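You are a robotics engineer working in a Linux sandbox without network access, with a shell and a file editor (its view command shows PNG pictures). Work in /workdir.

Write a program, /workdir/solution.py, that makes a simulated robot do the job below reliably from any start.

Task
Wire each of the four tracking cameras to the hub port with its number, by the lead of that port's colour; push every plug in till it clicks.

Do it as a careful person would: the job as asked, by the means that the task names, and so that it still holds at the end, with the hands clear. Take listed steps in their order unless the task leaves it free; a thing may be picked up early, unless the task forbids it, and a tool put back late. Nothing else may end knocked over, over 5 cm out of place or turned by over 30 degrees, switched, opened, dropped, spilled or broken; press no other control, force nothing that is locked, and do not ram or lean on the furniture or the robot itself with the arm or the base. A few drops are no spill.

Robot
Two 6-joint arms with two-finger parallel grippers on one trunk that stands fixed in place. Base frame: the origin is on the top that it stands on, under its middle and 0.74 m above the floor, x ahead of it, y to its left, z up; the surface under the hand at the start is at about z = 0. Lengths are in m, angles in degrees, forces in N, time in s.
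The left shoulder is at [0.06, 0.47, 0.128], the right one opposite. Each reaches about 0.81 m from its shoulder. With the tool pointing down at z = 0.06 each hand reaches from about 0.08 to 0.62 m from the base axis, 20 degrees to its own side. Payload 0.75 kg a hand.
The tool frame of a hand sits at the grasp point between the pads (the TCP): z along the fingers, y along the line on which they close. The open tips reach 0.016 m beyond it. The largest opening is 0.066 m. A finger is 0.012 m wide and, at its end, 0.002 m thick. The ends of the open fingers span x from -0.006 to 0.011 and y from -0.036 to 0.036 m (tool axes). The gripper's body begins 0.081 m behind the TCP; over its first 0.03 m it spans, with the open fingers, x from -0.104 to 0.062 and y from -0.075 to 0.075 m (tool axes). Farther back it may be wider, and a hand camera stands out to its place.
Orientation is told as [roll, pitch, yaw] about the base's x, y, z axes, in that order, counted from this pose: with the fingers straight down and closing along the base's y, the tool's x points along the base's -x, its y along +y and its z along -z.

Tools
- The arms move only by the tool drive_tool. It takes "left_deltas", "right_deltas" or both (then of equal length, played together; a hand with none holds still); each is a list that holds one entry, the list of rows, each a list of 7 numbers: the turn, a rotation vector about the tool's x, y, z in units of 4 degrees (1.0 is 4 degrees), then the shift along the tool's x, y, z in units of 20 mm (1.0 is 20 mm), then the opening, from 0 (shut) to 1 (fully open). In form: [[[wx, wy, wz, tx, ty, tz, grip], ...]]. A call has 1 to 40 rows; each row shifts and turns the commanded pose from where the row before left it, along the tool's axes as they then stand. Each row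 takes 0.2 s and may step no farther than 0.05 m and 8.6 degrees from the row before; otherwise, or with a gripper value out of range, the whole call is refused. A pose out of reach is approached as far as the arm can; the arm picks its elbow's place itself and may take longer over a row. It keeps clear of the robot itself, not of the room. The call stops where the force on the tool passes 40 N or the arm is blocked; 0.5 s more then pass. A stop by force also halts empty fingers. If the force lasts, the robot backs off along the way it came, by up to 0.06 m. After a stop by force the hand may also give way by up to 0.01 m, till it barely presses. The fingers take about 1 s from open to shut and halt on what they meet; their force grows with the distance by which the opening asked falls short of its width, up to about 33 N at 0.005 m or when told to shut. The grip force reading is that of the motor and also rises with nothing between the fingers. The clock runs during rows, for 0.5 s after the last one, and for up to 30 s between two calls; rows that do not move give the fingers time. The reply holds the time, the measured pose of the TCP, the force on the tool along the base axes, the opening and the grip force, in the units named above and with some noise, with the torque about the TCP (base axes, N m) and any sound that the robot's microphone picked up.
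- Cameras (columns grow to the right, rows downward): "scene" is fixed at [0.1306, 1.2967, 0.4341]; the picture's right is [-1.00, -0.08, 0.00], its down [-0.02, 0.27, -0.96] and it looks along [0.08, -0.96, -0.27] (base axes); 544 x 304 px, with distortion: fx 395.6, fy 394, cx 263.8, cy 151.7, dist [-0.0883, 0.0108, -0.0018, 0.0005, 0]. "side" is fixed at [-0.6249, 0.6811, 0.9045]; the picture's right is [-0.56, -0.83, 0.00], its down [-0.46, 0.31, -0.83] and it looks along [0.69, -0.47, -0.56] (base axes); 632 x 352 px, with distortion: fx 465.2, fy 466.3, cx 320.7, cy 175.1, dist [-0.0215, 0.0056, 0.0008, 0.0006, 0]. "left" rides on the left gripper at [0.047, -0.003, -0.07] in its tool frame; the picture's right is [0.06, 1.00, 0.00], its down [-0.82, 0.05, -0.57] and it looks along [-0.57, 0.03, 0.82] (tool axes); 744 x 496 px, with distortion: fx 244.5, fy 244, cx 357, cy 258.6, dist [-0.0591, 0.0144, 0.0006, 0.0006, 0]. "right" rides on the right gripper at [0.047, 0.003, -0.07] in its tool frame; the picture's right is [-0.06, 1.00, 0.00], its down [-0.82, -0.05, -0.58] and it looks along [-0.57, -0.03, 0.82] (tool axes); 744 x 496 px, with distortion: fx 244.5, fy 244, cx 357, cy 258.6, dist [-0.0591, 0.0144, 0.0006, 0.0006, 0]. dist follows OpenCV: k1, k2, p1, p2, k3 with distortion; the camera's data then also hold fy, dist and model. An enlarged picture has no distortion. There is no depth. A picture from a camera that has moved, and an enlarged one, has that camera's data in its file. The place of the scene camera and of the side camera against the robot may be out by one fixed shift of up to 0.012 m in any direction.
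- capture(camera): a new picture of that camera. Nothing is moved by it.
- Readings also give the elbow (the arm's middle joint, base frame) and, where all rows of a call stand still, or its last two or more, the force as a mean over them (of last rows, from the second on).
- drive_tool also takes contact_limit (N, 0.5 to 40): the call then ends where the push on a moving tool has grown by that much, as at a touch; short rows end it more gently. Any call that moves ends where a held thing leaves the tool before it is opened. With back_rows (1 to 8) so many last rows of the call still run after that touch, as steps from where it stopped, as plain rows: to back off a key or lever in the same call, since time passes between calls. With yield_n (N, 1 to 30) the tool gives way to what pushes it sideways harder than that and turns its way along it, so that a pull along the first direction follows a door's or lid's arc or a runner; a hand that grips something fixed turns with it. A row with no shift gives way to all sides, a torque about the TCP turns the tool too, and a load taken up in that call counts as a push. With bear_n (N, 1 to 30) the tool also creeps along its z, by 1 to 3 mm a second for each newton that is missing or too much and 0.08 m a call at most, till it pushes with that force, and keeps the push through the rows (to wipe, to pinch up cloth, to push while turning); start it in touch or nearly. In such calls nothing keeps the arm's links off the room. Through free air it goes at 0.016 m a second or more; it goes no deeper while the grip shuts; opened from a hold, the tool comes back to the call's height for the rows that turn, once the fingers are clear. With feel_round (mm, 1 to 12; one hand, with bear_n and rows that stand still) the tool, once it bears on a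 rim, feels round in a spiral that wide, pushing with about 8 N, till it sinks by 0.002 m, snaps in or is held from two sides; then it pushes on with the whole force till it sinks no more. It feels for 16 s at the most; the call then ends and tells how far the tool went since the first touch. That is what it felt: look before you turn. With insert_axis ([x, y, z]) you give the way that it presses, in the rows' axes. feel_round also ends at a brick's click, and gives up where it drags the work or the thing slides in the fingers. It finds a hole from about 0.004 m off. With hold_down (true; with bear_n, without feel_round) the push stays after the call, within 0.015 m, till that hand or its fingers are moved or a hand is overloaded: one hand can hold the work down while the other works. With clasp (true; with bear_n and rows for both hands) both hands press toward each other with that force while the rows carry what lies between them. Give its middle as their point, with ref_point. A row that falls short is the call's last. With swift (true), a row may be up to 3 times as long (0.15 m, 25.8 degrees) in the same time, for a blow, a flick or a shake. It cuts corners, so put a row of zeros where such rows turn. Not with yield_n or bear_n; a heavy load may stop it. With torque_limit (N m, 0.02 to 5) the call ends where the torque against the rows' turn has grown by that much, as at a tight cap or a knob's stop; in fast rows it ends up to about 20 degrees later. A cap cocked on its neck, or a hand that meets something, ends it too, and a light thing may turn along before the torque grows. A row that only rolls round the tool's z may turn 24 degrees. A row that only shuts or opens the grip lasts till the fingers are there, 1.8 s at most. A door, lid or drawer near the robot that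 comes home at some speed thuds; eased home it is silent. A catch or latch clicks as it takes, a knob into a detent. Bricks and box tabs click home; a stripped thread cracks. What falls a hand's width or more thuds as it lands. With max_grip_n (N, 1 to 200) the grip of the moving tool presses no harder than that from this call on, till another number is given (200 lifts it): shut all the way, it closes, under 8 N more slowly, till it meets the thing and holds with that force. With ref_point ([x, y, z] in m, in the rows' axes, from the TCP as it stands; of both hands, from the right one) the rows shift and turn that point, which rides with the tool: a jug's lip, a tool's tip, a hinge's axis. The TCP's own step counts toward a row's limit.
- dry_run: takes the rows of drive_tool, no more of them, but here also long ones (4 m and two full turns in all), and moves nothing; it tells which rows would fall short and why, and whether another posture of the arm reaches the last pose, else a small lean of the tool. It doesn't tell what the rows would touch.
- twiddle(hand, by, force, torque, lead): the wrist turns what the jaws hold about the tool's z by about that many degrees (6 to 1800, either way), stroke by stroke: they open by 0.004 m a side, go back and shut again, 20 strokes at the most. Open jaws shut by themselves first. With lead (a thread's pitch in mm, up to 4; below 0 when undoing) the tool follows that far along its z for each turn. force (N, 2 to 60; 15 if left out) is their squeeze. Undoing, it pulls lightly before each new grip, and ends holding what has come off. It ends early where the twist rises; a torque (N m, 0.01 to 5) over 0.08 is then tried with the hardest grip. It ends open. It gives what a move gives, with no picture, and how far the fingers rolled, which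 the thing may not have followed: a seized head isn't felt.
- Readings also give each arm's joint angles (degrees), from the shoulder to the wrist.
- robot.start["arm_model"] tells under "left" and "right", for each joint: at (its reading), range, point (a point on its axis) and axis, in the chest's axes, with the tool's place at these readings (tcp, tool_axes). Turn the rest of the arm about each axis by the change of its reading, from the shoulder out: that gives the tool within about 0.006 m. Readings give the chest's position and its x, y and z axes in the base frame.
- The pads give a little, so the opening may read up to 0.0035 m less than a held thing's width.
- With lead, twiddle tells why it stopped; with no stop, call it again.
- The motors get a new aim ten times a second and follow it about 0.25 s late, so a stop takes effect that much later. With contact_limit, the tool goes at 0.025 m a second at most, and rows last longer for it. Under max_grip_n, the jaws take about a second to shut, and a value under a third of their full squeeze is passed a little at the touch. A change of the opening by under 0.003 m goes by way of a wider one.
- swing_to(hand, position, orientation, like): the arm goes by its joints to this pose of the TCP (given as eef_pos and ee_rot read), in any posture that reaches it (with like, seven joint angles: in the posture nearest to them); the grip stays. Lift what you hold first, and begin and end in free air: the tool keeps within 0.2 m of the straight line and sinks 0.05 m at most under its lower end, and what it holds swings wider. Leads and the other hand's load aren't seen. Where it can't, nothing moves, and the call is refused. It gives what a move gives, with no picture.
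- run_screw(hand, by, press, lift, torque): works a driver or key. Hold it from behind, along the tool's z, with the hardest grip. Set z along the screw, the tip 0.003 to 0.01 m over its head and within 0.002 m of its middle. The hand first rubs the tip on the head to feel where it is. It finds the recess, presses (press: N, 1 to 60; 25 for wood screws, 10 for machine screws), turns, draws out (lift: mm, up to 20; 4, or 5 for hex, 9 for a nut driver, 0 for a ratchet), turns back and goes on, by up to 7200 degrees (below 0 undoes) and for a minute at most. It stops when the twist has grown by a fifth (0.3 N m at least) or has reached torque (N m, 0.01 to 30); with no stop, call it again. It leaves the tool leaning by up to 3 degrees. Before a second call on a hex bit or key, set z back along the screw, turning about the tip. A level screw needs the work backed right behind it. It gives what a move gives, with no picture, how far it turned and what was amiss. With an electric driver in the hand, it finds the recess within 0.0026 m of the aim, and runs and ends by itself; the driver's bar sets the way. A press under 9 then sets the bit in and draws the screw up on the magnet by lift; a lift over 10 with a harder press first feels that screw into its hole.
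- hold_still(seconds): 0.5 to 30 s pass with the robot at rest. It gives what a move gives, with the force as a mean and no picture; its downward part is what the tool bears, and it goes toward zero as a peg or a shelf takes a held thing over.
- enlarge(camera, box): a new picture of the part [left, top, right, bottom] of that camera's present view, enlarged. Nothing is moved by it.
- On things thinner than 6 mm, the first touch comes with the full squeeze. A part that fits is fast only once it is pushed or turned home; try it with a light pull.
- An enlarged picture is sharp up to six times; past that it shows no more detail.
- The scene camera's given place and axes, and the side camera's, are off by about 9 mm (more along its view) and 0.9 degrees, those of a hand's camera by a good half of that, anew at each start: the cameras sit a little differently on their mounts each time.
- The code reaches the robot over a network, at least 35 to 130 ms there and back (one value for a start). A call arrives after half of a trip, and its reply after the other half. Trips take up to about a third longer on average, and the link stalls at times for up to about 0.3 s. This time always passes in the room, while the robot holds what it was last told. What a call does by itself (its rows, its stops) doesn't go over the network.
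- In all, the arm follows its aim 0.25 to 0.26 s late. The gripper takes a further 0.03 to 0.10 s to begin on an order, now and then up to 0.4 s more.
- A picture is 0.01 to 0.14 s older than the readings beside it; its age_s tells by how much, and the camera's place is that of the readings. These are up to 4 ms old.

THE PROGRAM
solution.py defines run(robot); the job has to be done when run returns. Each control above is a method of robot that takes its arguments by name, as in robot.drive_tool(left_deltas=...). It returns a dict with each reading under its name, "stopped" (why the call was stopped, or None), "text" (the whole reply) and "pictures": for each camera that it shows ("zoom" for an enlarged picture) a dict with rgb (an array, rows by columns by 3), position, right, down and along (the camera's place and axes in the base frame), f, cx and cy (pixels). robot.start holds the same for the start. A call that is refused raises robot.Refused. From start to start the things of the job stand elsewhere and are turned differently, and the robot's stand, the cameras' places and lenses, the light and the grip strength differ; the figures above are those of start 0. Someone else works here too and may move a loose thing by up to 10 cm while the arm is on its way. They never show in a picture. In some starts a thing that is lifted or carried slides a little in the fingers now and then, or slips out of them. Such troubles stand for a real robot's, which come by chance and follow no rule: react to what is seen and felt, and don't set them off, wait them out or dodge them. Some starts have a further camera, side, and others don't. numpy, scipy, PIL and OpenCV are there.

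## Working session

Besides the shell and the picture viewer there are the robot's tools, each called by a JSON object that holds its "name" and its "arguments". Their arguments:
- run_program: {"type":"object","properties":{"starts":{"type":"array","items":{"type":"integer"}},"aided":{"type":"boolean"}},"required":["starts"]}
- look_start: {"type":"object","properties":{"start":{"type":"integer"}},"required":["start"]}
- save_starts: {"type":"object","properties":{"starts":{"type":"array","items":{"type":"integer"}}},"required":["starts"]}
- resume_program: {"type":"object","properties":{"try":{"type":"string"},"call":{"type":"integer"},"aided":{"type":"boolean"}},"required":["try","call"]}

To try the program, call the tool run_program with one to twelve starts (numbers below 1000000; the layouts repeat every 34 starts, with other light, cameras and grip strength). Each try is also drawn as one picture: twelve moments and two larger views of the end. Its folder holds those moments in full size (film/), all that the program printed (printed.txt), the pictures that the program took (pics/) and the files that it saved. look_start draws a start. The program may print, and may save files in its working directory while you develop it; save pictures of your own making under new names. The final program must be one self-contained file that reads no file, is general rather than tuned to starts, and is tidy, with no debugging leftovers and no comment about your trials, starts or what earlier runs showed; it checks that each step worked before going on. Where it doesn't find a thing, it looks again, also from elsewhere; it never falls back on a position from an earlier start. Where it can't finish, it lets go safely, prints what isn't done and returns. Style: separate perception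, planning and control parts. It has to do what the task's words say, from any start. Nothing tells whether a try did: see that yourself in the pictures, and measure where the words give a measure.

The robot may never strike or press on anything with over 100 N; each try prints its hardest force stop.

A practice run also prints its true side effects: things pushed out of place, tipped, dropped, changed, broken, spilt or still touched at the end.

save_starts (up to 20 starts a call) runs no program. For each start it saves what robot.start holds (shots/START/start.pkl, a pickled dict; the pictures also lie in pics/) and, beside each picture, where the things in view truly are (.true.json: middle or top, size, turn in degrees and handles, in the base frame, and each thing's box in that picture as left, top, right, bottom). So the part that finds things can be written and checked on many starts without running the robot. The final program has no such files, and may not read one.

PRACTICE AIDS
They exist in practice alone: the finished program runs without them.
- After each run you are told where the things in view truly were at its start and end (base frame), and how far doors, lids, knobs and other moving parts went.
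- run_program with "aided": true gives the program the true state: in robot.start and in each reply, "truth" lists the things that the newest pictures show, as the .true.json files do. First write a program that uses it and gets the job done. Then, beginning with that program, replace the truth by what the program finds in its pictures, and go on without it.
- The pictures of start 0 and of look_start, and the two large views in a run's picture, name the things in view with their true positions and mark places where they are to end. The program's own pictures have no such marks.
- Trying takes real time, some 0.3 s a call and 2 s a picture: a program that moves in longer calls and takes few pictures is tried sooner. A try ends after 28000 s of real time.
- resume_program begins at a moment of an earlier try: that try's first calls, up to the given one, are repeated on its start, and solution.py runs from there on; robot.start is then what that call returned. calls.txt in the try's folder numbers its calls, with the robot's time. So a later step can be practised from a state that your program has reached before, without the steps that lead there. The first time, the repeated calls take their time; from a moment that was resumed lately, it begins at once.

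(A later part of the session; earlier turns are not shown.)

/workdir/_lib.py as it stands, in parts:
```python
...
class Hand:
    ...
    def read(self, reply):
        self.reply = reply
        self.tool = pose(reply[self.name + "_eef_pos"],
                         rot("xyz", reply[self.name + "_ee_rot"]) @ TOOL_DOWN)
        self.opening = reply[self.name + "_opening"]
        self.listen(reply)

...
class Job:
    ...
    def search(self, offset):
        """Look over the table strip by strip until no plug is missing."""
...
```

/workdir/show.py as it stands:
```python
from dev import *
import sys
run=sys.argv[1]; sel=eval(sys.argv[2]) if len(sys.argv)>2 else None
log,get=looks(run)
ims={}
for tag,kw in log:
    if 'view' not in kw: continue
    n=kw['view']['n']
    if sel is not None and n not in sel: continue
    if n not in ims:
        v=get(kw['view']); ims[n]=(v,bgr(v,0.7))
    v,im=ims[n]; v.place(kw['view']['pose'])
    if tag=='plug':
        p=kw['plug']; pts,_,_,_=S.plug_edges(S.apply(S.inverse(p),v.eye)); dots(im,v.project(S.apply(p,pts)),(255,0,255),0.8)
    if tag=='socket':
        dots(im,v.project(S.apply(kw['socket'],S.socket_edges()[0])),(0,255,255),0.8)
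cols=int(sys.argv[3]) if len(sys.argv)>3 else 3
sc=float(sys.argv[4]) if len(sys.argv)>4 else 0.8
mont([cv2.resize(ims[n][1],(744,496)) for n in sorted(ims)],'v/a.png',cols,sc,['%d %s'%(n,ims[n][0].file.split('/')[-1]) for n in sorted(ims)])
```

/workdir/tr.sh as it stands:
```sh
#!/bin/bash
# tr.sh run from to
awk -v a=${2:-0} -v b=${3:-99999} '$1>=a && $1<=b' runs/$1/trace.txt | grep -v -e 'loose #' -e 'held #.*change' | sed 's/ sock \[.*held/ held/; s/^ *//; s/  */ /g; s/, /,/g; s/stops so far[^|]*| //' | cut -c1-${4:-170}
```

View /workdir/v/a.png

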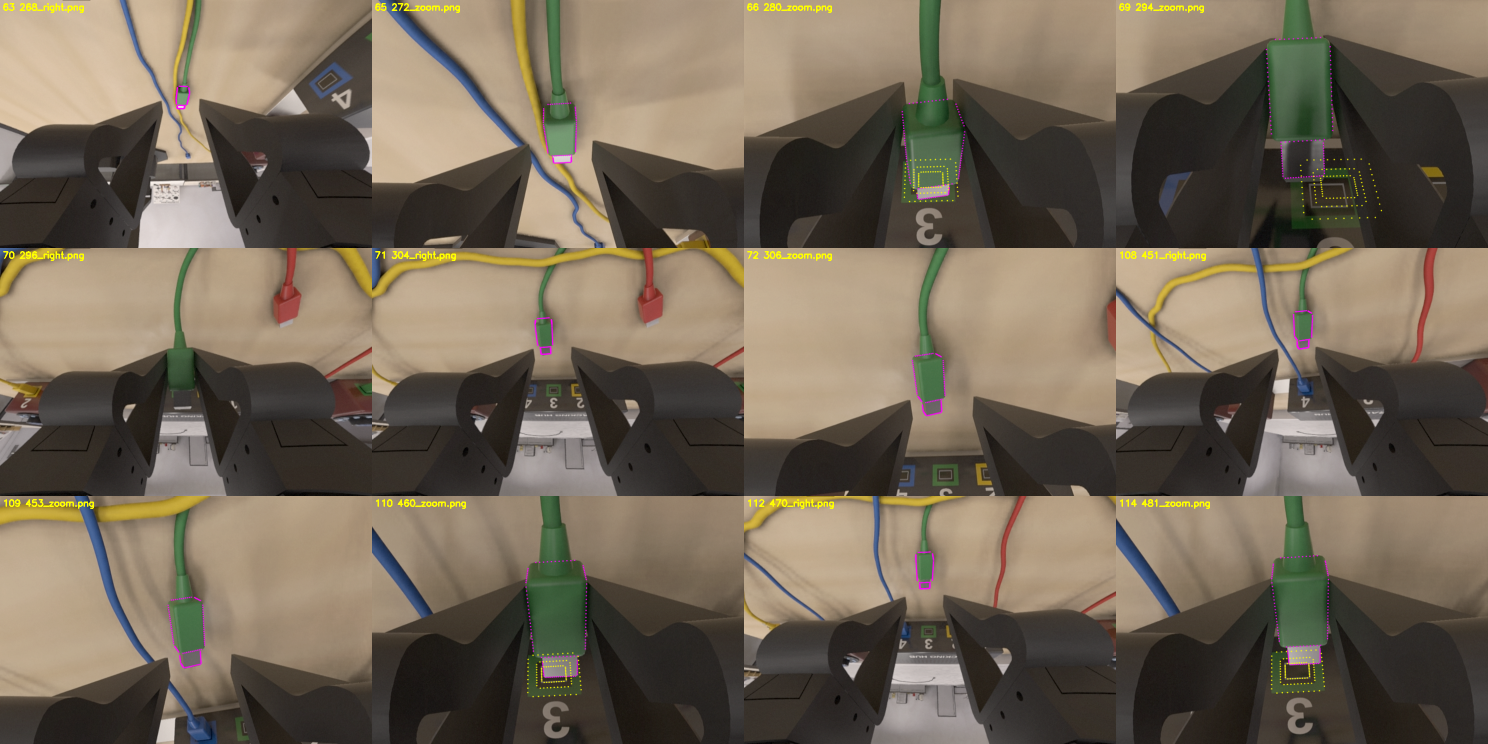

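```bash
cd /workdir && ./tr.sh 018_start19 0 2000 | grep -E 'TASK|shift|pull|FAIL|home|NOT|cover|short|SEARCH|INSP|lined False|in False|limit|EMPTY' | cut -c1-140
```

```text
35 c22 SEARCHED []
35 c22 TASK green socket y -19 plug [331.2,-145.6,7.5] [0,0,-81] gap 27 tries 0 
35 c22 shift ('right','grasp(90,28,0)','[240.0,-40.0,7.5] [0,0,-81]')
39 c24 covered
39 c24 TASK yellow socket y 43 plug [318.1,199.8,7.5] [0,0,95] gap 40 tries 0 
39 c24 shift ('left','grasp(-90,28,0)','[240.0,100.0,7.5] [0,0,95]')
63 c42 TASK green socket y 353 plug [291.2,462.1,7.5] [0,0,99] gap 66 tries 0 
63 c43 shift ('left','grasp(180,25,0)','[240.0,300.0,7.5] [0,0,66]')
87 c61 TASK yellow socket y -334 plug [273.8,-413.3,7.5] [0,0,-90] gap 85 tries 0 
95 c66 TASK yellow socket y -334 plug [273.8,-413.3,7.5] [0,0,-90] gap 85 tries 0 
100 c69 TASK blue socket y -207 plug [144.8,-366.0,7.5] [0,0,-78] gap 214 tries 0 
105 c74 TASK blue socket y -207 plug [144.8,-366.0,7.5] [0,0,-78] gap 214 tries 0 
105 c86 shift None
110 c90 pull 26 ('right','grasp(0,-10,15)','[133.5,-324.0,3.0] [0,0,104]',[0.08,0.08,0.0])
130 c104 pulled True
135 c106 TASK red socket y 227 plug [165.2,377.1,7.5] [0,0,83] gap 192 tries 0 
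142 c119 TASK red socket y 227 plug [165.2,377.1,7.5] [0,0,83] gap 192 tries 0 
142 c140 shift None
149 c143 pull 28 ('left','grasp(180,-10,0)','[166.3,333.1,3.0] [0,0,83]',[0.08,-0.08,0.0])
169 c157 pulled True
173 c159 TASK green socket y 353 plug [240.0,300.0,6.1] [0,0,66] gap 118 tries 1 
177 c162 TASK green socket y 353 plug [240.0,300.0,6.1] [0,0,66] gap 118 tries 1 
181 c164 TASK green socket y 353 plug [258.2,340.3,-1.5] [2,2,109] gap 99 tries 2 
208 c184 home True [17.9,1.5,-1.9]
210 c187 TASK yellow socket y 43 plug [248.0,92.0,4.8] [0,0,95] gap 110 tries 1 
214 c190 TASK yellow socket y 43 plug [248.0,92.0,4.8] [0,0,95] gap 110 tries 1 
219 c192 TASK yellow socket y 43 plug [247.4,90.7,4.0] [2,4,102] gap 111 tries 2 
228 c196 TASK yellow socket y 43 plug [247.4,90.7,4.0] [2,4,102] gap 111 tries 2 
262 c219 ! right the right tool went since the first touch: [0.0032,0.0002,0.0002] | heard: snap | stopped in row 2 (right hand): the force 
262 c219 home True [11.9,1.3,-1.6]
264 c222 TASK yellow socket y -334 plug [256.2,-533.8,-0.8] [-1,-1,-116] gap 103 tries 1 
270 c225 TASK yellow socket y -334 plug [262.4,-504.7,2.2] [-2,1,-80] gap 97 tries 2 
296 c247 home True [13.5,0.2,-1.8]
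298 c250 TASK red socket y 227 plug [242.5,300.1,7.5] [0,0,87] gap 115 tries 1 
359 c272 home False [6.6,-3.0,-5.7]
362 c273 ! move short left [312.7,240.1,48.7] [-176,24,-178] wanted [289.7,230.5,38.9] [-176,22,-179]
362 c274 held NOT FOUND #63
362 c274 lined False [-17.8,7.3,5.3]
371 c282 TASK red socket y 227 plug [221.0,232.2,0.9] [0,0,0] gap 137 tries 2 
373 c286 covered
384 c296 held NOT FOUND #68
384 c296 lined False [-28.4,1.1,-0.9]
392 c304 TASK red socket y 227 plug [221.0,232.2,2.1] [0,0,0] gap 137 tries 3 
396 c308 TASK blue socket y -207 plug [226.0,-286.5,7.5] [0,0,-55] gap 133 tries 1 
403 c311 TASK blue socket y -207 plug [146.8,-353.9,7.1] [-3,-1,-96] gap 212 tries 2 
430 c333 home True [13.2,0.5,-1.0]
432 c336 TASK blue socket y -70 plug [192.6,244.2,7.5] [0,0,105] gap 165 tries 0 
435 c339 TASK blue socket y -70 plug [192.6,244.2,7.5] [0,0,105] gap 165 tries 0 
441 c341 TASK blue socket y -70 plug [286.5,285.8,2.3] [0,-1,90] gap 71 tries 1 
441 c341 shift ('left','grasp(0,25,-15)','[240.0,180.0,2.3] [0,0,90]')
451 c344 TASK blue socket y -70 plug [270.4,277.5,-1.0] [1,2,89] gap 87 tries 2 
451 c344 shift ('left','grasp(0,25,0)','[240.0,180.0,-1.0] [0,0,89]')
469 c361 TASK blue socket y -70 plug [240.0,172.0,1.2] [0,0,89] gap 118 tries 3 
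478 c364 TASK blue socket y -70 plug [251.7,206.8,4.0] [0,-3,107] gap 106 tries 4 
513 c388 home True [13.9,1.1,-3.3]
516 c391 TASK red socket y 227 plug [219.8,223.0,7.5] [0,0,7] gap 138 tries 4 
524 c396 covered
550 c412 home True [19.1,-0.9,1.7]
552 c415 TASK red socket y 90 plug [169.9,-243.1,7.5] [0,0,-94] gap 189 tries 0 
555 c418 TASK red socket y 90 plug [169.9,-243.1,7.5] [0,0,-94] gap 189 tries 0 
560 c420 TASK red socket y 90 plug [107.9,-284.9,21.4] [-3,12,-92] gap 251 tries 1 
566 c422 shift ('right','grasp(180,10,0)','[120.0,-200.0,21.4] [0,0,-92]')
587 c440 TASK red socket y 90 plug [80.0,-192.0,3.4] [0,0,-92] gap 279 tries 2 
596 c443 TASK red socket y 90 plug [70.0,-205.2,13.4] [-2,-4,-84] gap 289 tries 3 
653 c465 home False [22.8,3.3,-0.8]
656 c466 ! move short left [307.5,110.5,25.7] [-179,45,-176] wanted [273.7,97.9,23.9] [-178,43,-179]
656 c467 held NOT FOUND #111
656 c467 lined False [-7.6,18.2,2.8]
666 c475 TASK red socket y 90 plug [252.6,69.2,14.7] [0,0,0] gap 105 tries 4 
696 c495 home True [15.4,-0.9,3.2]
698 c498 TASK green socket y -19 plug [352.3,-157.9,1.0] [-5,-1,-85] gap 6 tries 1 
698 c498 shift ('right','grasp(90,28,0)','[240.0,-140.0,1.0] [0,0,-85]')
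705 c501 covered
705 c501 TASK green socket y -19 plug [332.8,-223.5,3.9] [-2,0,-38] gap 26 tries 2 
705 c501 shift ('right','grasp(90,15,0)','[240.0,-140.0,3.9] [0,0,-38]')
726 c518 TASK green socket y -19 plug [240.0,-140.0,4.4] [0,0,-38] gap 119 tries 3 
734 c522 TASK green socket y -19 plug [240.0,-140.0,4.4] [0,0,-38] gap 119 tries 3 
738 c524 TASK green socket y -19 plug [225.7,-175.5,11.3] [-3,1,-48] gap 133 tries 4 
747 c528 TASK green socket y -19 plug [225.7,-175.5,11.3] [-3,1,-48] gap 133 tries 4 
776 c549 home True [13.4,0.5,-2.0]
802 c563 INSPECTED False
808 c566 SEARCHED []
808 c566 TASK green socket y 353 plug [339.1,349.6,7.5] [0,0,22] gap 18 tries 3 
813 c570 covered
834 c587 home True [15.8,0.1,-3.7]
852 c597 INSPECTED True
```

```bash
cd /workdir && ./tr.sh 018_start3 0 2000 | grep -E 'TASK|shift|pull|FAIL|home|NOT|cover|short|SEARCH|INSP|lined False|in False|limit|EMPTY' | cut -c1-140; echo; ./tr.sh 018_start0 0 2000 | grep -E 'pull|FAIL|home|NOT|cover|short|SEARCH|INSP|lined False|in False|limit|EMPTY' | cut -c1-140
```

```text
34 c20 SEARCHED []
34 c20 TASK green socket y 53 plug [309.7,-166.6,7.5] [0,0,-83] gap 11 tries 0 
34 c20 shift ('right','grasp(90,28,0)','[200.0,-80.0,7.5] [0,0,-83]')
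55 c37 TASK green socket y 421 plug [213.3,437.8,7.5] [0,0,99] gap 77 tries 0 
59 c41 shift ('left','grasp(90,15,0)','[180.0,260.0,7.5] [0,0,99]')
67 c43 TASK green socket y 421 plug [229.9,481.5,4.2] [-1,1,127] gap 59 tries 1 
67 c44 shift ('left','grasp(90,15,0)','[200.0,260.0,4.2] [0,0,85]')
88 c62 TASK red socket y 290 plug [84.1,324.9,7.5] [0,0,96] gap 212 tries 0 
96 c66 TASK red socket y 290 plug [84.1,324.9,7.5] [0,0,96] gap 212 tries 0 
125 c88 home True [14.5,-2.5,-1.4]
127 c91 TASK yellow socket y -254 plug [251.8,-375.3,7.5] [0,0,-88] gap 79 tries 0 
133 c96 TASK yellow socket y -254 plug [251.8,-375.3,7.5] [0,0,-88] gap 79 tries 0 
161 c118 home True [14.6,-2.4,-2.4]
164 c121 TASK yellow socket y 104 plug [205.2,240.1,7.5] [0,0,103] gap 95 tries 0 
170 c125 TASK yellow socket y 104 plug [205.2,240.1,7.5] [0,0,103] gap 95 tries 0 
176 c127 covered
176 c127 TASK green socket y 421 plug [168.0,260.0,7.2] [0,0,85] gap 132 tries 2 
181 c130 TASK green socket y 421 plug [168.0,260.0,7.2] [0,0,85] gap 132 tries 2 
186 c132 TASK red socket y 152 plug [149.7,-296.1,7.5] [0,0,-87] gap 177 tries 0 
191 c134 shift ('right','grasp(0,25,0)','[140.0,-200.0,7.5] [0,0,-87]')
202 c138 TASK green socket y 53 plug [200.0,-80.0,7.8] [0,0,-83] gap 116 tries 1 
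210 c142 TASK green socket y 53 plug [200.0,-80.0,7.8] [0,0,-83] gap 116 tries 1 
218 c146 TASK blue socket y -125 plug [104.4,-293.2,7.5] [0,0,-82] gap 222 tries 0 
226 c151 TASK blue socket y -125 plug [104.4,-293.2,7.5] [0,0,-82] gap 222 tries 0 
253 c173 home True [15.1,-2.1,-1.0]
256 c176 TASK blue socket y 8 plug [-26.0,317.4,7.5] [0,0,101] gap 322 tries 0 
260 c183 shift None
266 c186 pull 31 ('left','grasp(0,10,0)','[-7.2,278.2,3.0] [0,0,112]',[-0.04,-0.06,0.0])
286 c200 pulled True
295 c202 TASK blue socket y 8 plug [-58.1,303.0,7.5] [0,0,94] gap 355 tries 1 
295 c207 shift ('left','grasp(180,10,0)','[120.0,240.0,7.5] [0,0,63]')
316 c225 TASK green socket y 421 plug [148.2,280.5,2.8] [2,0,137] gap 150 tries 3 
316 c228 shift ('left','grasp(180,10,0)','[160.0,220.0,2.8] [0,0,92]')
338 c246 TASK red socket y 152 plug [139.1,-242.3,7.5] [0,0,-86] gap 185 tries 1 
344 c249 TASK red socket y 152 plug [139.1,-242.3,7.5] [0,0,-86] gap 185 tries 1 
349 c251 TASK red socket y 152 plug [135.1,-258.8,8.2] [-4,-1,-85] gap 190 tries 2 
354 c253 shift ('right','grasp(0,25,0)','[140.0,-200.0,8.2] [0,0,-85]')
374 c271 TASK red socket y 152 plug [132.0,-192.0,2.6] [0,0,-85] gap 190 tries 3 
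384 c274 TASK blue socket y 8 plug [112.0,232.0,3.2] [0,0,63] gap 189 tries 2 
388 c277 TASK blue socket y 8 plug [112.0,232.0,3.2] [0,0,63] gap 189 tries 2 
423 c303 home True [14.1,-4.1,-2.0]
425 c306 TASK red socket y 152 plug [134.3,-204.4,4.8] [-5,0,-71] gap 188 tries 4 
443 c320 held NOT FOUND #79
443 c320 lined False [-31.6,5.0,-3.4]
451 c328 TASK green socket y 421 plug [152.0,220.0,4.9] [0,0,92] gap 150 tries 4 
456 c330 TASK green socket y 53 plug [148.3,-284.0,7.5] [0,0,-98] gap 178 tries 2 
466 c335 TASK green socket y 53 plug [148.3,-284.0,7.5] [0,0,-98] gap 178 tries 2 
501 c361 home True [14.6,-1.6,-1.4]
503 c364 TASK red socket y 152 plug [184.5,135.7,3.8] [0,0,3] gap 121 tries 5 
511 c367 TASK green socket y 421 plug [127.6,256.4,3.4] [1,0,138] gap 172 tries 5 
511 c369 shift ('left','grasp(180,25,0)','[180.0,260.0,3.4] [0,0,92]')
524 c380 GRIP FAILED
524 c380 TASK red socket y 152 plug [170.8,131.8,0.8] [1,4,33] gap 135 tries 6 
556 c400 home True [13.2,-4.4,1.7]
559 c403 TASK green socket y 421 plug [137.9,265.9,3.9] [90,0,138] gap 161 tries 6 
559 c404 shift ('left','grasp(90,40,0)','[160.0,220.0,3.9] [0,0,92]')
583 c422 TASK green socket y 421 plug [168.0,188.0,11.2] [0,0,92] gap 135 tries 7 
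594 c425 TASK green socket y 421 plug [177.0,179.0,3.8] [92,1,123] gap 127 tries 8 
594 c425 shift ('left','grasp(90,40,0)','[140.0,140.0,3.8] [0,0,82]')
621 c443 TASK yellow socket y 104 plug [207.3,254.4,10.7] [91,8,113] gap 93 tries 1 
621 c443 shift ('left','grasp(-90,40,0)','[160.0,220.0,10.7] [0,0,76]')
630 c445 covered
631 c447 covered
631 c447 closed in False [-11.0,-8.1,27.2]
631 c447 TASK yellow socket y 104 plug [211.0,281.1,1.1] [3,0,117] gap 88 tries 2 
631 c447 shift ('left','grasp(180,25,15)','[180.0,240.0,1.1] [0,0,79]')
636 c449 covered
636 c449 TASK yellow socket y 104 plug [218.1,264.7,-4.7] [11,-17,119] gap 81 tries 3 
636 c449 shift ('left','grasp(180,38,15)','[180.0,220.0,-4.7] [0,0,79]')
639 c451 covered
640 c453 closed in False [-11.0,-1.4,28.6]
640 c453 TASK yellow socket y 104 plug [219.4,266.7,-2.3] [10,-17,122] gap 80 tries 4 
644 c455 pull 44 ('left','grasp(180,-10,15)','[222.2,221.6,-6.8] [0,0,109]',[-0.05,-0.05,0.0])
662 c469 pulled True
666 c471 TASK yellow socket y 104 plug [150.3,221.4,7.5] [0,0,113] gap 151 tries 5 
695 c491 home True [13.5,-3.2,-0.8]
697 c494 TASK green socket y 421 plug [140.0,140.0,13.0] [0,0,82] gap 165 tries 9 
702 c496 TASK green socket y 421 plug [173.6,94.9,5.1] [-9,5,130] gap 134 tries 10 
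702 c496 shift ('left','grasp(180,25,0)','[140.0,140.0,5.1] [0,0,87]')
708 c498 TASK green socket y 421 plug [177.3,95.1,4.9] [91,-2,131] gap 130 tries 11 
708 c498 shift ('left','grasp(90,40,0)','[140.0,140.0,4.9] [0,0,88]')
731 c516 TASK green socket y 421 plug [140.0,140.0,14.4] [0,0,88] gap 165 tries 12 
742 c519 TASK green socket y 421 plug [142.4,134.5,9.5] [16,-5,101] gap 163 tries 13 
769 c539 home True [14.8,-1.0,-5.3]
788 c549 INSPECTED True

41 c24 SEARCHED []
75 c48 home True [13.9,-1.1,-3.1]
113 c78 home True [13.5,3.7,-3.0]
151 c105 home True [12.9,-1.2,-1.5]
185 c134 home True [13.2,-1.6,-2.0]
238 c163 home False [3.5,1.4,-4.7]
240 c164 ! move short right [372.5,-271.3,56.5] [-179,25,-177] wanted [350.8,-271.2,44.1] [-177,22,-176]
240 c165 held NOT FOUND #50
240 c165 lined False [-19.5,1.4,9.5]
261 c179 covered
309 c205 home False [3.8,1.9,-3.0]
312 c207 lined False [-25.7,-0.8,15.6]
326 c217 covered
366 c248 home True [13.2,-1.8,-1.8]
395 c272 home True [14.9,-0.6,-1.9]
443 c308 held NOT FOUND #86
443 c308 lined False [-47.7,0.9,13.0]
474 c336 home True [13.7,-1.2,-2.7]
485 c345 covered
508 c362 home True [12.5,-2.0,-2.0]
527 c372 INSPECTED True
```

```bash
cd /workdir && ./tr.sh 018_start19 181 211 | cut -c1-200; echo; ./tr.sh 018_start19 305 392 | cut -c1-220; echo;  ./tr.sh 018_start19 596 660 | cut -c1-220; echo; ./tr.sh 018_start0 195 313 | cut -c1-220
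```

```text
181 c164 lying #33 green [258.2,340.3,-1.5] [2,2,109] 0.64
181 c164 crowded
181 c164 TASK green socket y 353 plug [258.2,340.3,-1.5] [2,2,109] gap 99 tries 2 
181 c164 take left grasp(0,25,0) clear 15
185 c166 lying #34 green [261.3,339.4,1.4] [2,4,108] 0.88
185 c166 crowded
186 c168 lying #35 green [261.0,342.0,1.6] [1,3,108] 0.79
186 c168 crowded
190 c171 ! left stopped in row 3 (left hand): LIMIT
190 c171 closed in True [1.0,3.1,7.8]
191 c172 shut 0.0158
197 c175 sight True off [-46.3,-5.5,-9.2] held [6.3,0.4,22.8] [-179,-29,180]
198 c177 sight True off [-28.5,-1.3,-1.5] held [6.2,0.4,23.0] [-179,-29,180]
200 c179 sight True off [-20.3,3.2,-2.5] held [6.2,0.4,23.0] [-179,-29,180]
203 c183 lined True [-5.7,0.1,-0.6]
208 c184 ! left the left tool went since the first touch: [0.0123,0.0007,0.0006] | heard: snap | stopped in row 2 (left hand): it sank and bears again,or is held from two
208 c184 bear 16 True [-1.5,-1.4,3.9] spare 329
208 c184 home True [17.9,1.5,-1.9]
210 c187 sockets #39 []
210 c187 TASK yellow socket y 43 plug [248.0,92.0,4.8] [0,0,95] gap 110 tries 1 

305 c253 lying #58 red [242.8,315.4,-0.1] [0,4,90] 0.56
307 c255 lying #59 red [243.5,318.4,0.9] [1,3,90] 0.69
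311 c258 ! left stopped in row 3 (left hand): LIMIT
311 c258 closed in True [0.8,-0.4,2.1]
312 c259 shut 0.016
317 c262 sight True off [-46.1,-1.5,2.3] held [-1.5,0.3,15.1] [179,-25,-180]
319 c264 sight True off [-29.7,-0.4,-1.6] held [-1.9,0.3,15.2] [-180,-27,-180]
320 c266 sight True off [-16.0,-1.6,1.1] held [-1.9,0.3,15.2] [-180,-27,-180]
324 c270 lined True [-5.4,-0.2,-0.1]
342 c271 ! left the left tool went since the first touch: [0.0006,0.0003,-0.0016]
342 c271 bear 16 False [-9.7,-8.2,-2.6] spare 265
359 c272 ! left the left tool went since the first touch: [0.0005,-0.0016,-0.001]
359 c272 bear 22 False [-10.8,-8.6,-3.3] spare 264
359 c272 home False [6.6,-3.0,-5.7]
362 c273 ! move short left [312.7,240.1,48.7] [-176,24,-178] wanted [289.7,230.5,38.9] [-176,22,-179]
362 c274 held NOT FOUND #63
362 c274 sight False off [-17.8,7.3,5.3] held [-1.9,0.3,15.2] [-180,-27,-180]
362 c274 lined False [-17.8,7.3,5.3]
367 c279 ! left heard: pop
368 c280 ! left stopped in row 4 (left hand): LIMIT
371 c282 set down [214.9,232.2,13.2] [-180,25,-180]
371 c282 TASK red socket y 227 plug [221.0,232.2,0.9] [0,0,0] gap 137 tries 2 
371 c282 take left grasp(0,25,0) clear 78
372 c284 lying #65 red [215.1,220.2,2.0] [-2,1,5] 0.88
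373 c286 lying #66 red [216.2,223.7,2.1] [-1,1,5] 0.68
373 c286 covered
378 c290 closed in True [-0.0,-0.5,-0.6]
379 c291 shut 0.016
382 c294 sight True off [-52.9,-3.0,0.6] held [1.4,0.2,13.4] [179,-25,-179]
384 c296 held NOT FOUND #68
384 c296 sight False off [-28.4,1.1,-0.9] held [1.4,0.2,13.4] [179,-25,-179]
384 c296 lined False [-28.4,1.1,-0.9]
390 c302 ! left stopped in row 4 (left hand): LIMIT
392 c304 set down [214.9,232.2,14.5] [-180,25,-180]
392 c304 TASK red socket y 227 plug [221.0,232.2,2.1] [0,0,0] gap 137 tries 3 
392 c304 take left grasp(0,25,0) clear 78

596 c443 lying #105 red [70.0,-205.2,13.4] [-2,-4,-84] 0.86
596 c443 TASK red socket y 90 plug [70.0,-205.2,13.4] [-2,-4,-84] gap 289 tries 3 
596 c443 take left grasp(0,31,0) clear 42
598 c445 lying #106 red [72.4,-202.1,14.4] [0,-3,-85] 0.82
599 c447 lying #107 red [73.7,-202.0,14.7] [-2,-3,-85] 0.8
603 c450 closed in True [1.1,-1.1,2.9]
604 c451 shut 0.016
609 c454 sight True off [-26.8,-5.1,21.9] held [-17.7,-0.3,16.6] [177,-52,-178]
611 c456 sight True off [-27.9,-1.2,5.6] held [-20.3,-0.1,12.2] [177,-49,-177]
613 c458 sight True off [-21.6,2.1,-2.9] held [-20.3,-0.1,12.2] [177,-49,-177]
617 c463 lined True [-2.8,0.7,-0.4]
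636 c464 ! left the left tool went since the first touch: [0.0004,0.0019,0.0016]
636 c464 bear 16 False [-15.2,8.6,-1.9] spare 184
653 c465 ! left the left tool went since the first touch: [0.0001,0.0016,0.0015]
653 c465 bear 22 False [-19.7,13.0,2.6] spare 186
653 c465 home False [22.8,3.3,-0.8]
656 c466 ! move short left [307.5,110.5,25.7] [-179,45,-176] wanted [273.7,97.9,23.9] [-178,43,-179]
656 c467 held NOT FOUND #111
656 c467 sight False off [-7.6,18.2,2.8] held [-20.3,-0.1,12.2] [177,-49,-177]
656 c467 lined False [-7.6,18.2,2.8]

198 c143 lying #44 yellow [303.2,-399.0,6.0] [0,-1,-121] 0.89
198 c143 TASK yellow socket y -271 plug [303.2,-399.0,6.0] [0,-1,-121] gap 131 tries 1 
198 c143 take right grasp(0,25,0) clear 29
201 c145 lying #45 yellow [300.1,-398.7,6.4] [1,-1,-122] 0.89
203 c147 lying #46 yellow [299.8,-397.2,6.9] [2,0,-121] 0.88
206 c150 closed in True [0.8,0.9,0.0]
207 c151 shut 0.016
213 c154 sight True off [-41.9,0.5,6.4] held [-1.6,-0.1,13.4] [180,-25,-179]
215 c156 sight True off [-29.8,0.7,-0.5] held [-1.5,-0.1,13.2] [180,-25,-179]
217 c158 sight True off [-16.0,1.1,0.9] held [-1.5,-0.1,13.2] [180,-25,-179]
220 c162 lined True [-3.6,0.4,0.1]
238 c163 ! right the right tool went since the first touch: [0.0032,0.0001,-0.0003]
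238 c163 bear 16 False [-17.1,-2.4,-1.3] spare 236
238 c163 home False [3.5,1.4,-4.7]
240 c164 ! move short right [372.5,-271.3,56.5] [-179,25,-177] wanted [350.8,-271.2,44.1] [-177,22,-176]
240 c165 held NOT FOUND #50
240 c165 sight False off [-19.5,1.4,9.5] held [-1.5,-0.1,13.2] [180,-25,-179]
240 c165 lined False [-19.5,1.4,9.5]
249 c173 set down [283.9,-274.2,19.3] [180,25,-179]
249 c173 TASK green socket y 45 plug [295.8,-178.1,7.5] [0,0,-92] gap 135 tries 0 
256 c176 sockets #52 [('g',428,48,36)]
256 c177 TASK green socket y 45 plug [295.8,-178.1,7.5] [0,0,-92] gap 135 tries 0 
256 c177 take left grasp(0,37,0) clear 20
261 c179 lying #54 green [177.6,-137.2,4.7] [12,0,75] 0.61
261 c179 covered
261 c179 TASK yellow socket y -271 plug [290.1,-274.1,6.9] [0,0,1] gap 142 tries 2 
267 c180 take right grasp(0,25,0) clear 78
269 c182 lying #55 yellow [308.3,-285.5,6.5] [2,-3,-40] 0.86
269 c182 TASK yellow socket y -271 plug [308.3,-285.5,6.5] [2,-3,-40] gap 124 tries 3 
269 c182 take right grasp(0,25,0) clear 51
272 c184 lying #56 yellow [308.5,-286.8,7.2] [2,-1,-40] 0.85
274 c186 lying #57 yellow [306.6,-285.4,8.5] [0,-1,-39] 0.86
277 c189 closed in True [0.0,1.1,-0.4]
278 c190 shut 0.016
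282 c193 sight True off [-44.6,4.7,5.7] held [-0.1,-0.1,12.7] [-180,-25,-180]
284 c195 sight True off [-30.2,0.2,0.3] held [-0.0,-0.0,12.6] [-180,-25,-180]
285 c197 sight True off [-16.8,-0.6,0.6] held [-0.0,-0.0,12.6] [-180,-25,-180]
292 c204 lined True [-3.2,0.4,-0.7]
309 c205 ! right the right tool went since the first touch: [0.0029,0.0004,0.0]
309 c205 bear 16 False [-14.0,-4.1,-2.5] spare 233
309 c205 home False [3.8,1.9,-3.0]
312 c207 sight True off [-25.7,-0.8,15.6] held [1.6,-0.0,11.1] [-180,-12,-180]
312 c207 lined False [-25.7,-0.8,15.6]
```

```bash
cd /workdir && python3 show.py runs/018_start0 '[48,49,50,59,60,61]' 3 0.66 && cp v/a.png v/b.png && python3 show.py runs/018_start19 '[61,62,63,64,65,68,109,110,111]' 3 0.66
```

```text
(no output)
```

View /workdir/v/b.png

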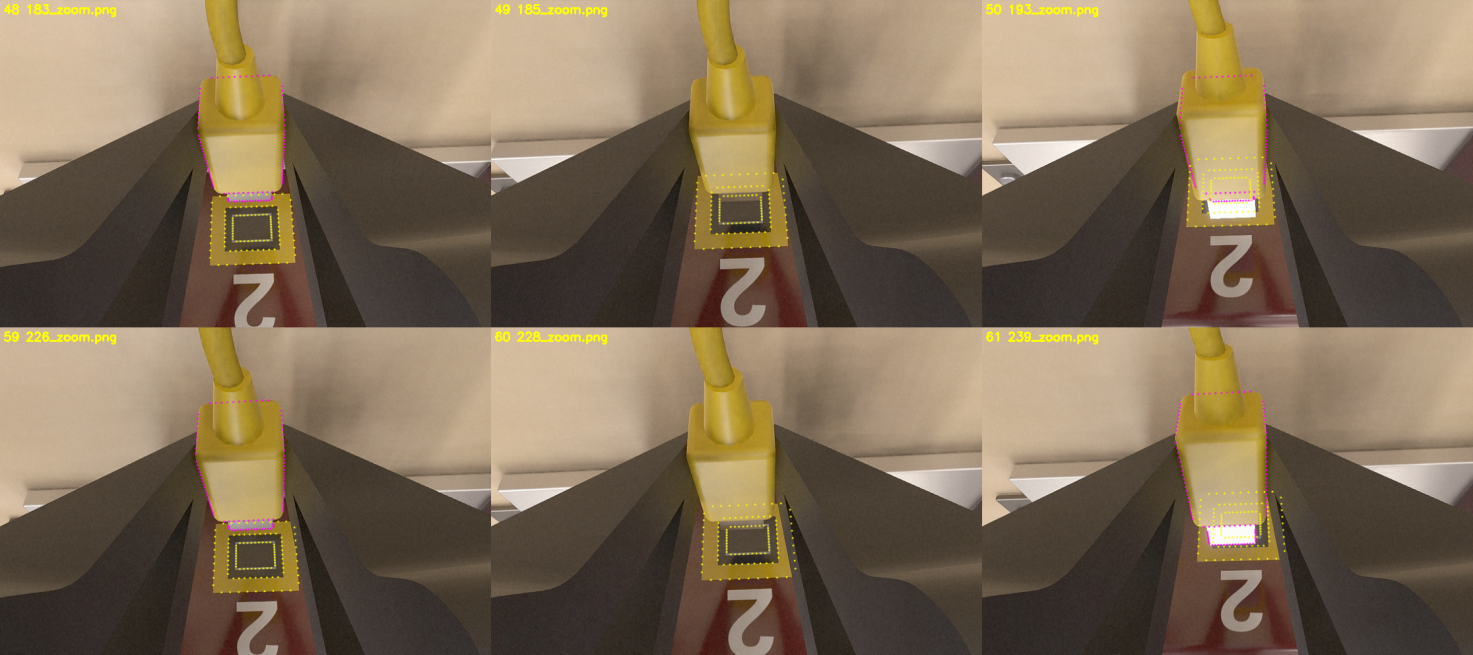

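View /workdir/v/a.png

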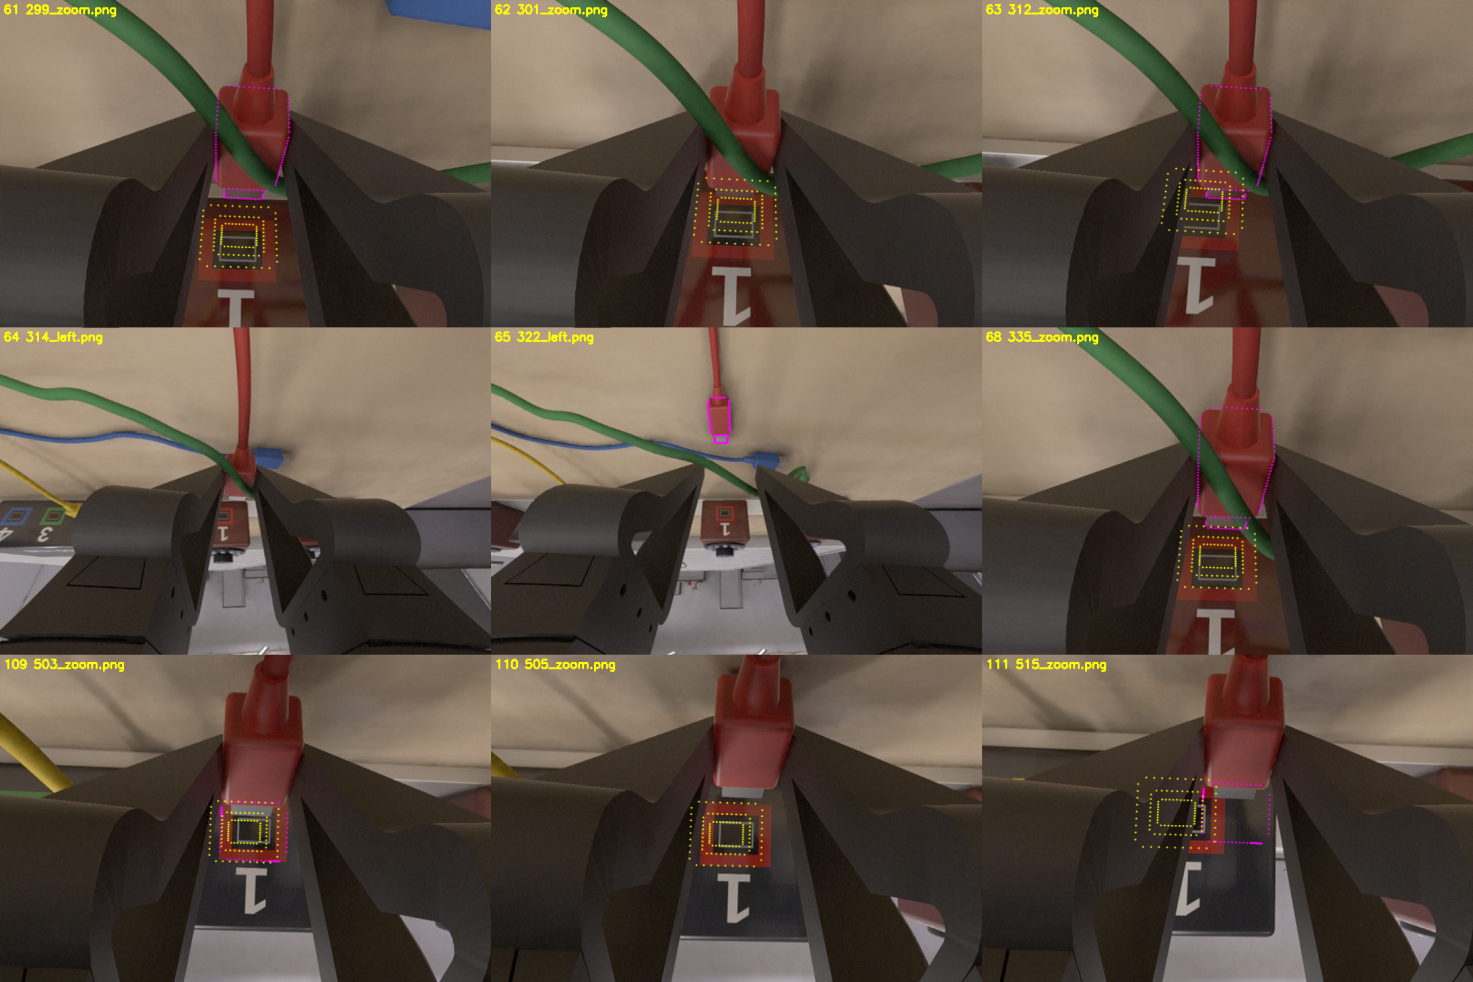

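```bash
cd /workdir && cat > st1.py <<'E'
import re,sys,glob,numpy as np
rows=[]
for f in sorted(sum((glob.glob('runs/%s_*/trace.txt'%r) for r in sys.argv[1:]),[])):
    L=open(f).read().split('\n'); lined=None; went=[]; 
    for l in L:
        m=re.search(r'lined True (\[.*\])',l)
        if m: lined=np.array(eval(m[1])); went=[]; t0=float(l.split()[0])
        m=re.search(r'! (\w+) the \w+ tool went since the first touch: (\[.*?\])',l)
        if m: went.append(np.array(eval(m[2]))*1000); hand=m[1]
        m=re.search(r'bear (\d+) (\w+) (\[.*\]) spare (-?\d+)',l)
        if m: spare=int(m[4]); force=eval(m[3])
        m=re.search(r'sight True off.* held (\[.*?\]) (\[.*?\])',l)
        if m: held=eval(m[1]); hp=eval(m[2])[1]
        m=re.search(r'home (\w+) (\[.*\])',l)
        if m and went:
            off=np.array(eval(m[2])); rows.append((spare,f.split('/')[1],hand[0],m[1][0],hp,held[2],np.round(off-sum(went)-lined*[0,1,1],1).tolist(),np.round(off,1).tolist(),len(went),int(float(l.split()[0])-t0)))
for r in sorted(rows): print(*[str(x).replace(' ','') for x in r])
E
python3 st1.py 018 017 016
```

```text
11 018_start19 r T -33 14.4 [1.8,0.8,-1.8] [11.9,1.3,-1.6] 2 8
33 018_start0 l T -31 12.9 [4.3,-1.6,-1.4] [13.2,-1.8,-1.8] 1 5
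48 018_start3 r T -35 11.2 [3.3,0.7,0.5] [14.6,-1.6,-1.4] 1 6
51 018_start1 l T -27 16.7 [3.8,-2.1,-1.6] [12.8,-1.5,-1.8] 1 5
58 018_start19 r T -25 13.7 [4.4,0.5,-1.2] [13.4,0.5,-2.0] 1 7
70 018_start0 l T -26 12.2 [3.6,-1.9,-1.0] [12.5,-2.0,-2.0] 1 4
70 018_start3 l T -27 13.9 [4.7,-4.5,-1.8] [14.1,-4.1,-2.0] 2 10
80 018_start1 l T -26 12.8 [3.5,-2.2,-2.3] [13.3,-1.8,-3.3] 2 9
91 018_start1 r F -14 5.9 [4.1,7.5,-6.2] [17.5,5.4,-8.9] 2 36
93 018_start1 r T -19 11.8 [8.1,-0.7,-2.2] [15.2,0.3,-2.4] 1 4
98 018_start19 r T -30 14.3 [0.6,3.1,0.7] [13.9,1.1,-3.3] 2 10
104 018_start0 l T -25 12.0 [6.5,-1.0,-1.0] [12.9,-1.2,-1.5] 1 5
139 018_start19 l T -28 13.9 [1.4,-3.8,-1.8] [15.4,-0.9,3.2] 1 12
151 018_start0 l T -27 12.2 [7.4,-0.5,-2.9] [13.7,-1.2,-2.7] 1 4
158 018_start1 r T -29 11.8 [7.5,-0.1,-1.0] [15.4,-0.1,-1.6] 1 5
167 018_start3 l T -26 15.4 [5.0,-3.3,-0.4] [13.5,-3.2,-0.8] 1 4
186 018_start19 l F -49 12.2 [22.3,-0.9,-3.5] [22.8,3.3,-0.8] 2 36
198 018_start3 r T -22 13.2 [6.4,-2.0,-0.5] [15.1,-2.1,-1.0] 1 4
202 018_start0 r T -57 16.3 [7.3,3.1,-3.7] [13.5,3.7,-3.0] 1 5
204 018_start1 l T -23 14.5 [6.9,-1.3,-1.1] [13.4,-1.4,-1.4] 1 4
205 018_start3 l T -27 13.5 [0.1,-2.5,-1.8] [13.2,-4.4,1.7] 1 10
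211 018_start19 r T -26 14.5 [7.1,0.0,-1.4] [13.2,0.5,-1.0] 1 5
233 018_start0 r F -25 12.6 [0.9,1.1,-2.3] [3.8,1.9,-3.0] 1 17
235 018_start0 l T -25 12.7 [6.5,-1.8,-1.3] [13.2,-1.6,-2.0] 1 4
236 018_start0 r F -25 13.2 [0.3,0.9,-4.5] [3.5,1.4,-4.7] 1 18
240 018_start1 r T -20 12.8 [8.7,-0.4,-1.0] [15.3,-0.5,-2.1] 1 5
245 018_start19 l T -27 14.3 [5.2,-2.5,-3.3] [19.1,-0.9,1.7] 1 12
252 018_start0 r T -30 10.9 [8.4,-0.3,-1.2] [14.9,-0.6,-1.9] 1 5
264 018_start19 l F -27 15.2 [5.5,-1.5,-3.0] [6.6,-3.0,-5.7] 2 35
282 018_start0 l T -25 11.6 [7.6,-1.1,-2.0] [13.9,-1.1,-3.1] 1 3
286 018_start3 r T -18 12.1 [7.4,-2.6,-1.4] [14.6,-2.4,-2.4] 1 5
295 018_start1 l T -26 14.3 [7.7,-1.4,-1.7] [13.9,-1.0,-2.9] 1 5
306 018_start19 r T -27 13.4 [7.3,0.1,-1.5] [13.5,0.2,-1.8] 1 4
324 018_start3 l T -29 14.7 [8.0,-2.2,-1.0] [14.5,-2.5,-1.4] 1 5
327 018_start19 l T -27 13.5 [8.9,0.8,-1.9] [15.8,0.1,-3.7] 1 4
329 018_start19 l T -29 23.0 [5.6,0.7,-1.9] [17.9,1.5,-1.9] 1 5
341 018_start1 r T -27 16.7 [8.9,-1.6,-0.4] [14.7,-1.2,-1.7] 1 3
356 018_start3 l T -20 22.9 [8.3,-1.6,-2.2] [14.8,-1.0,-5.3] 1 5
```

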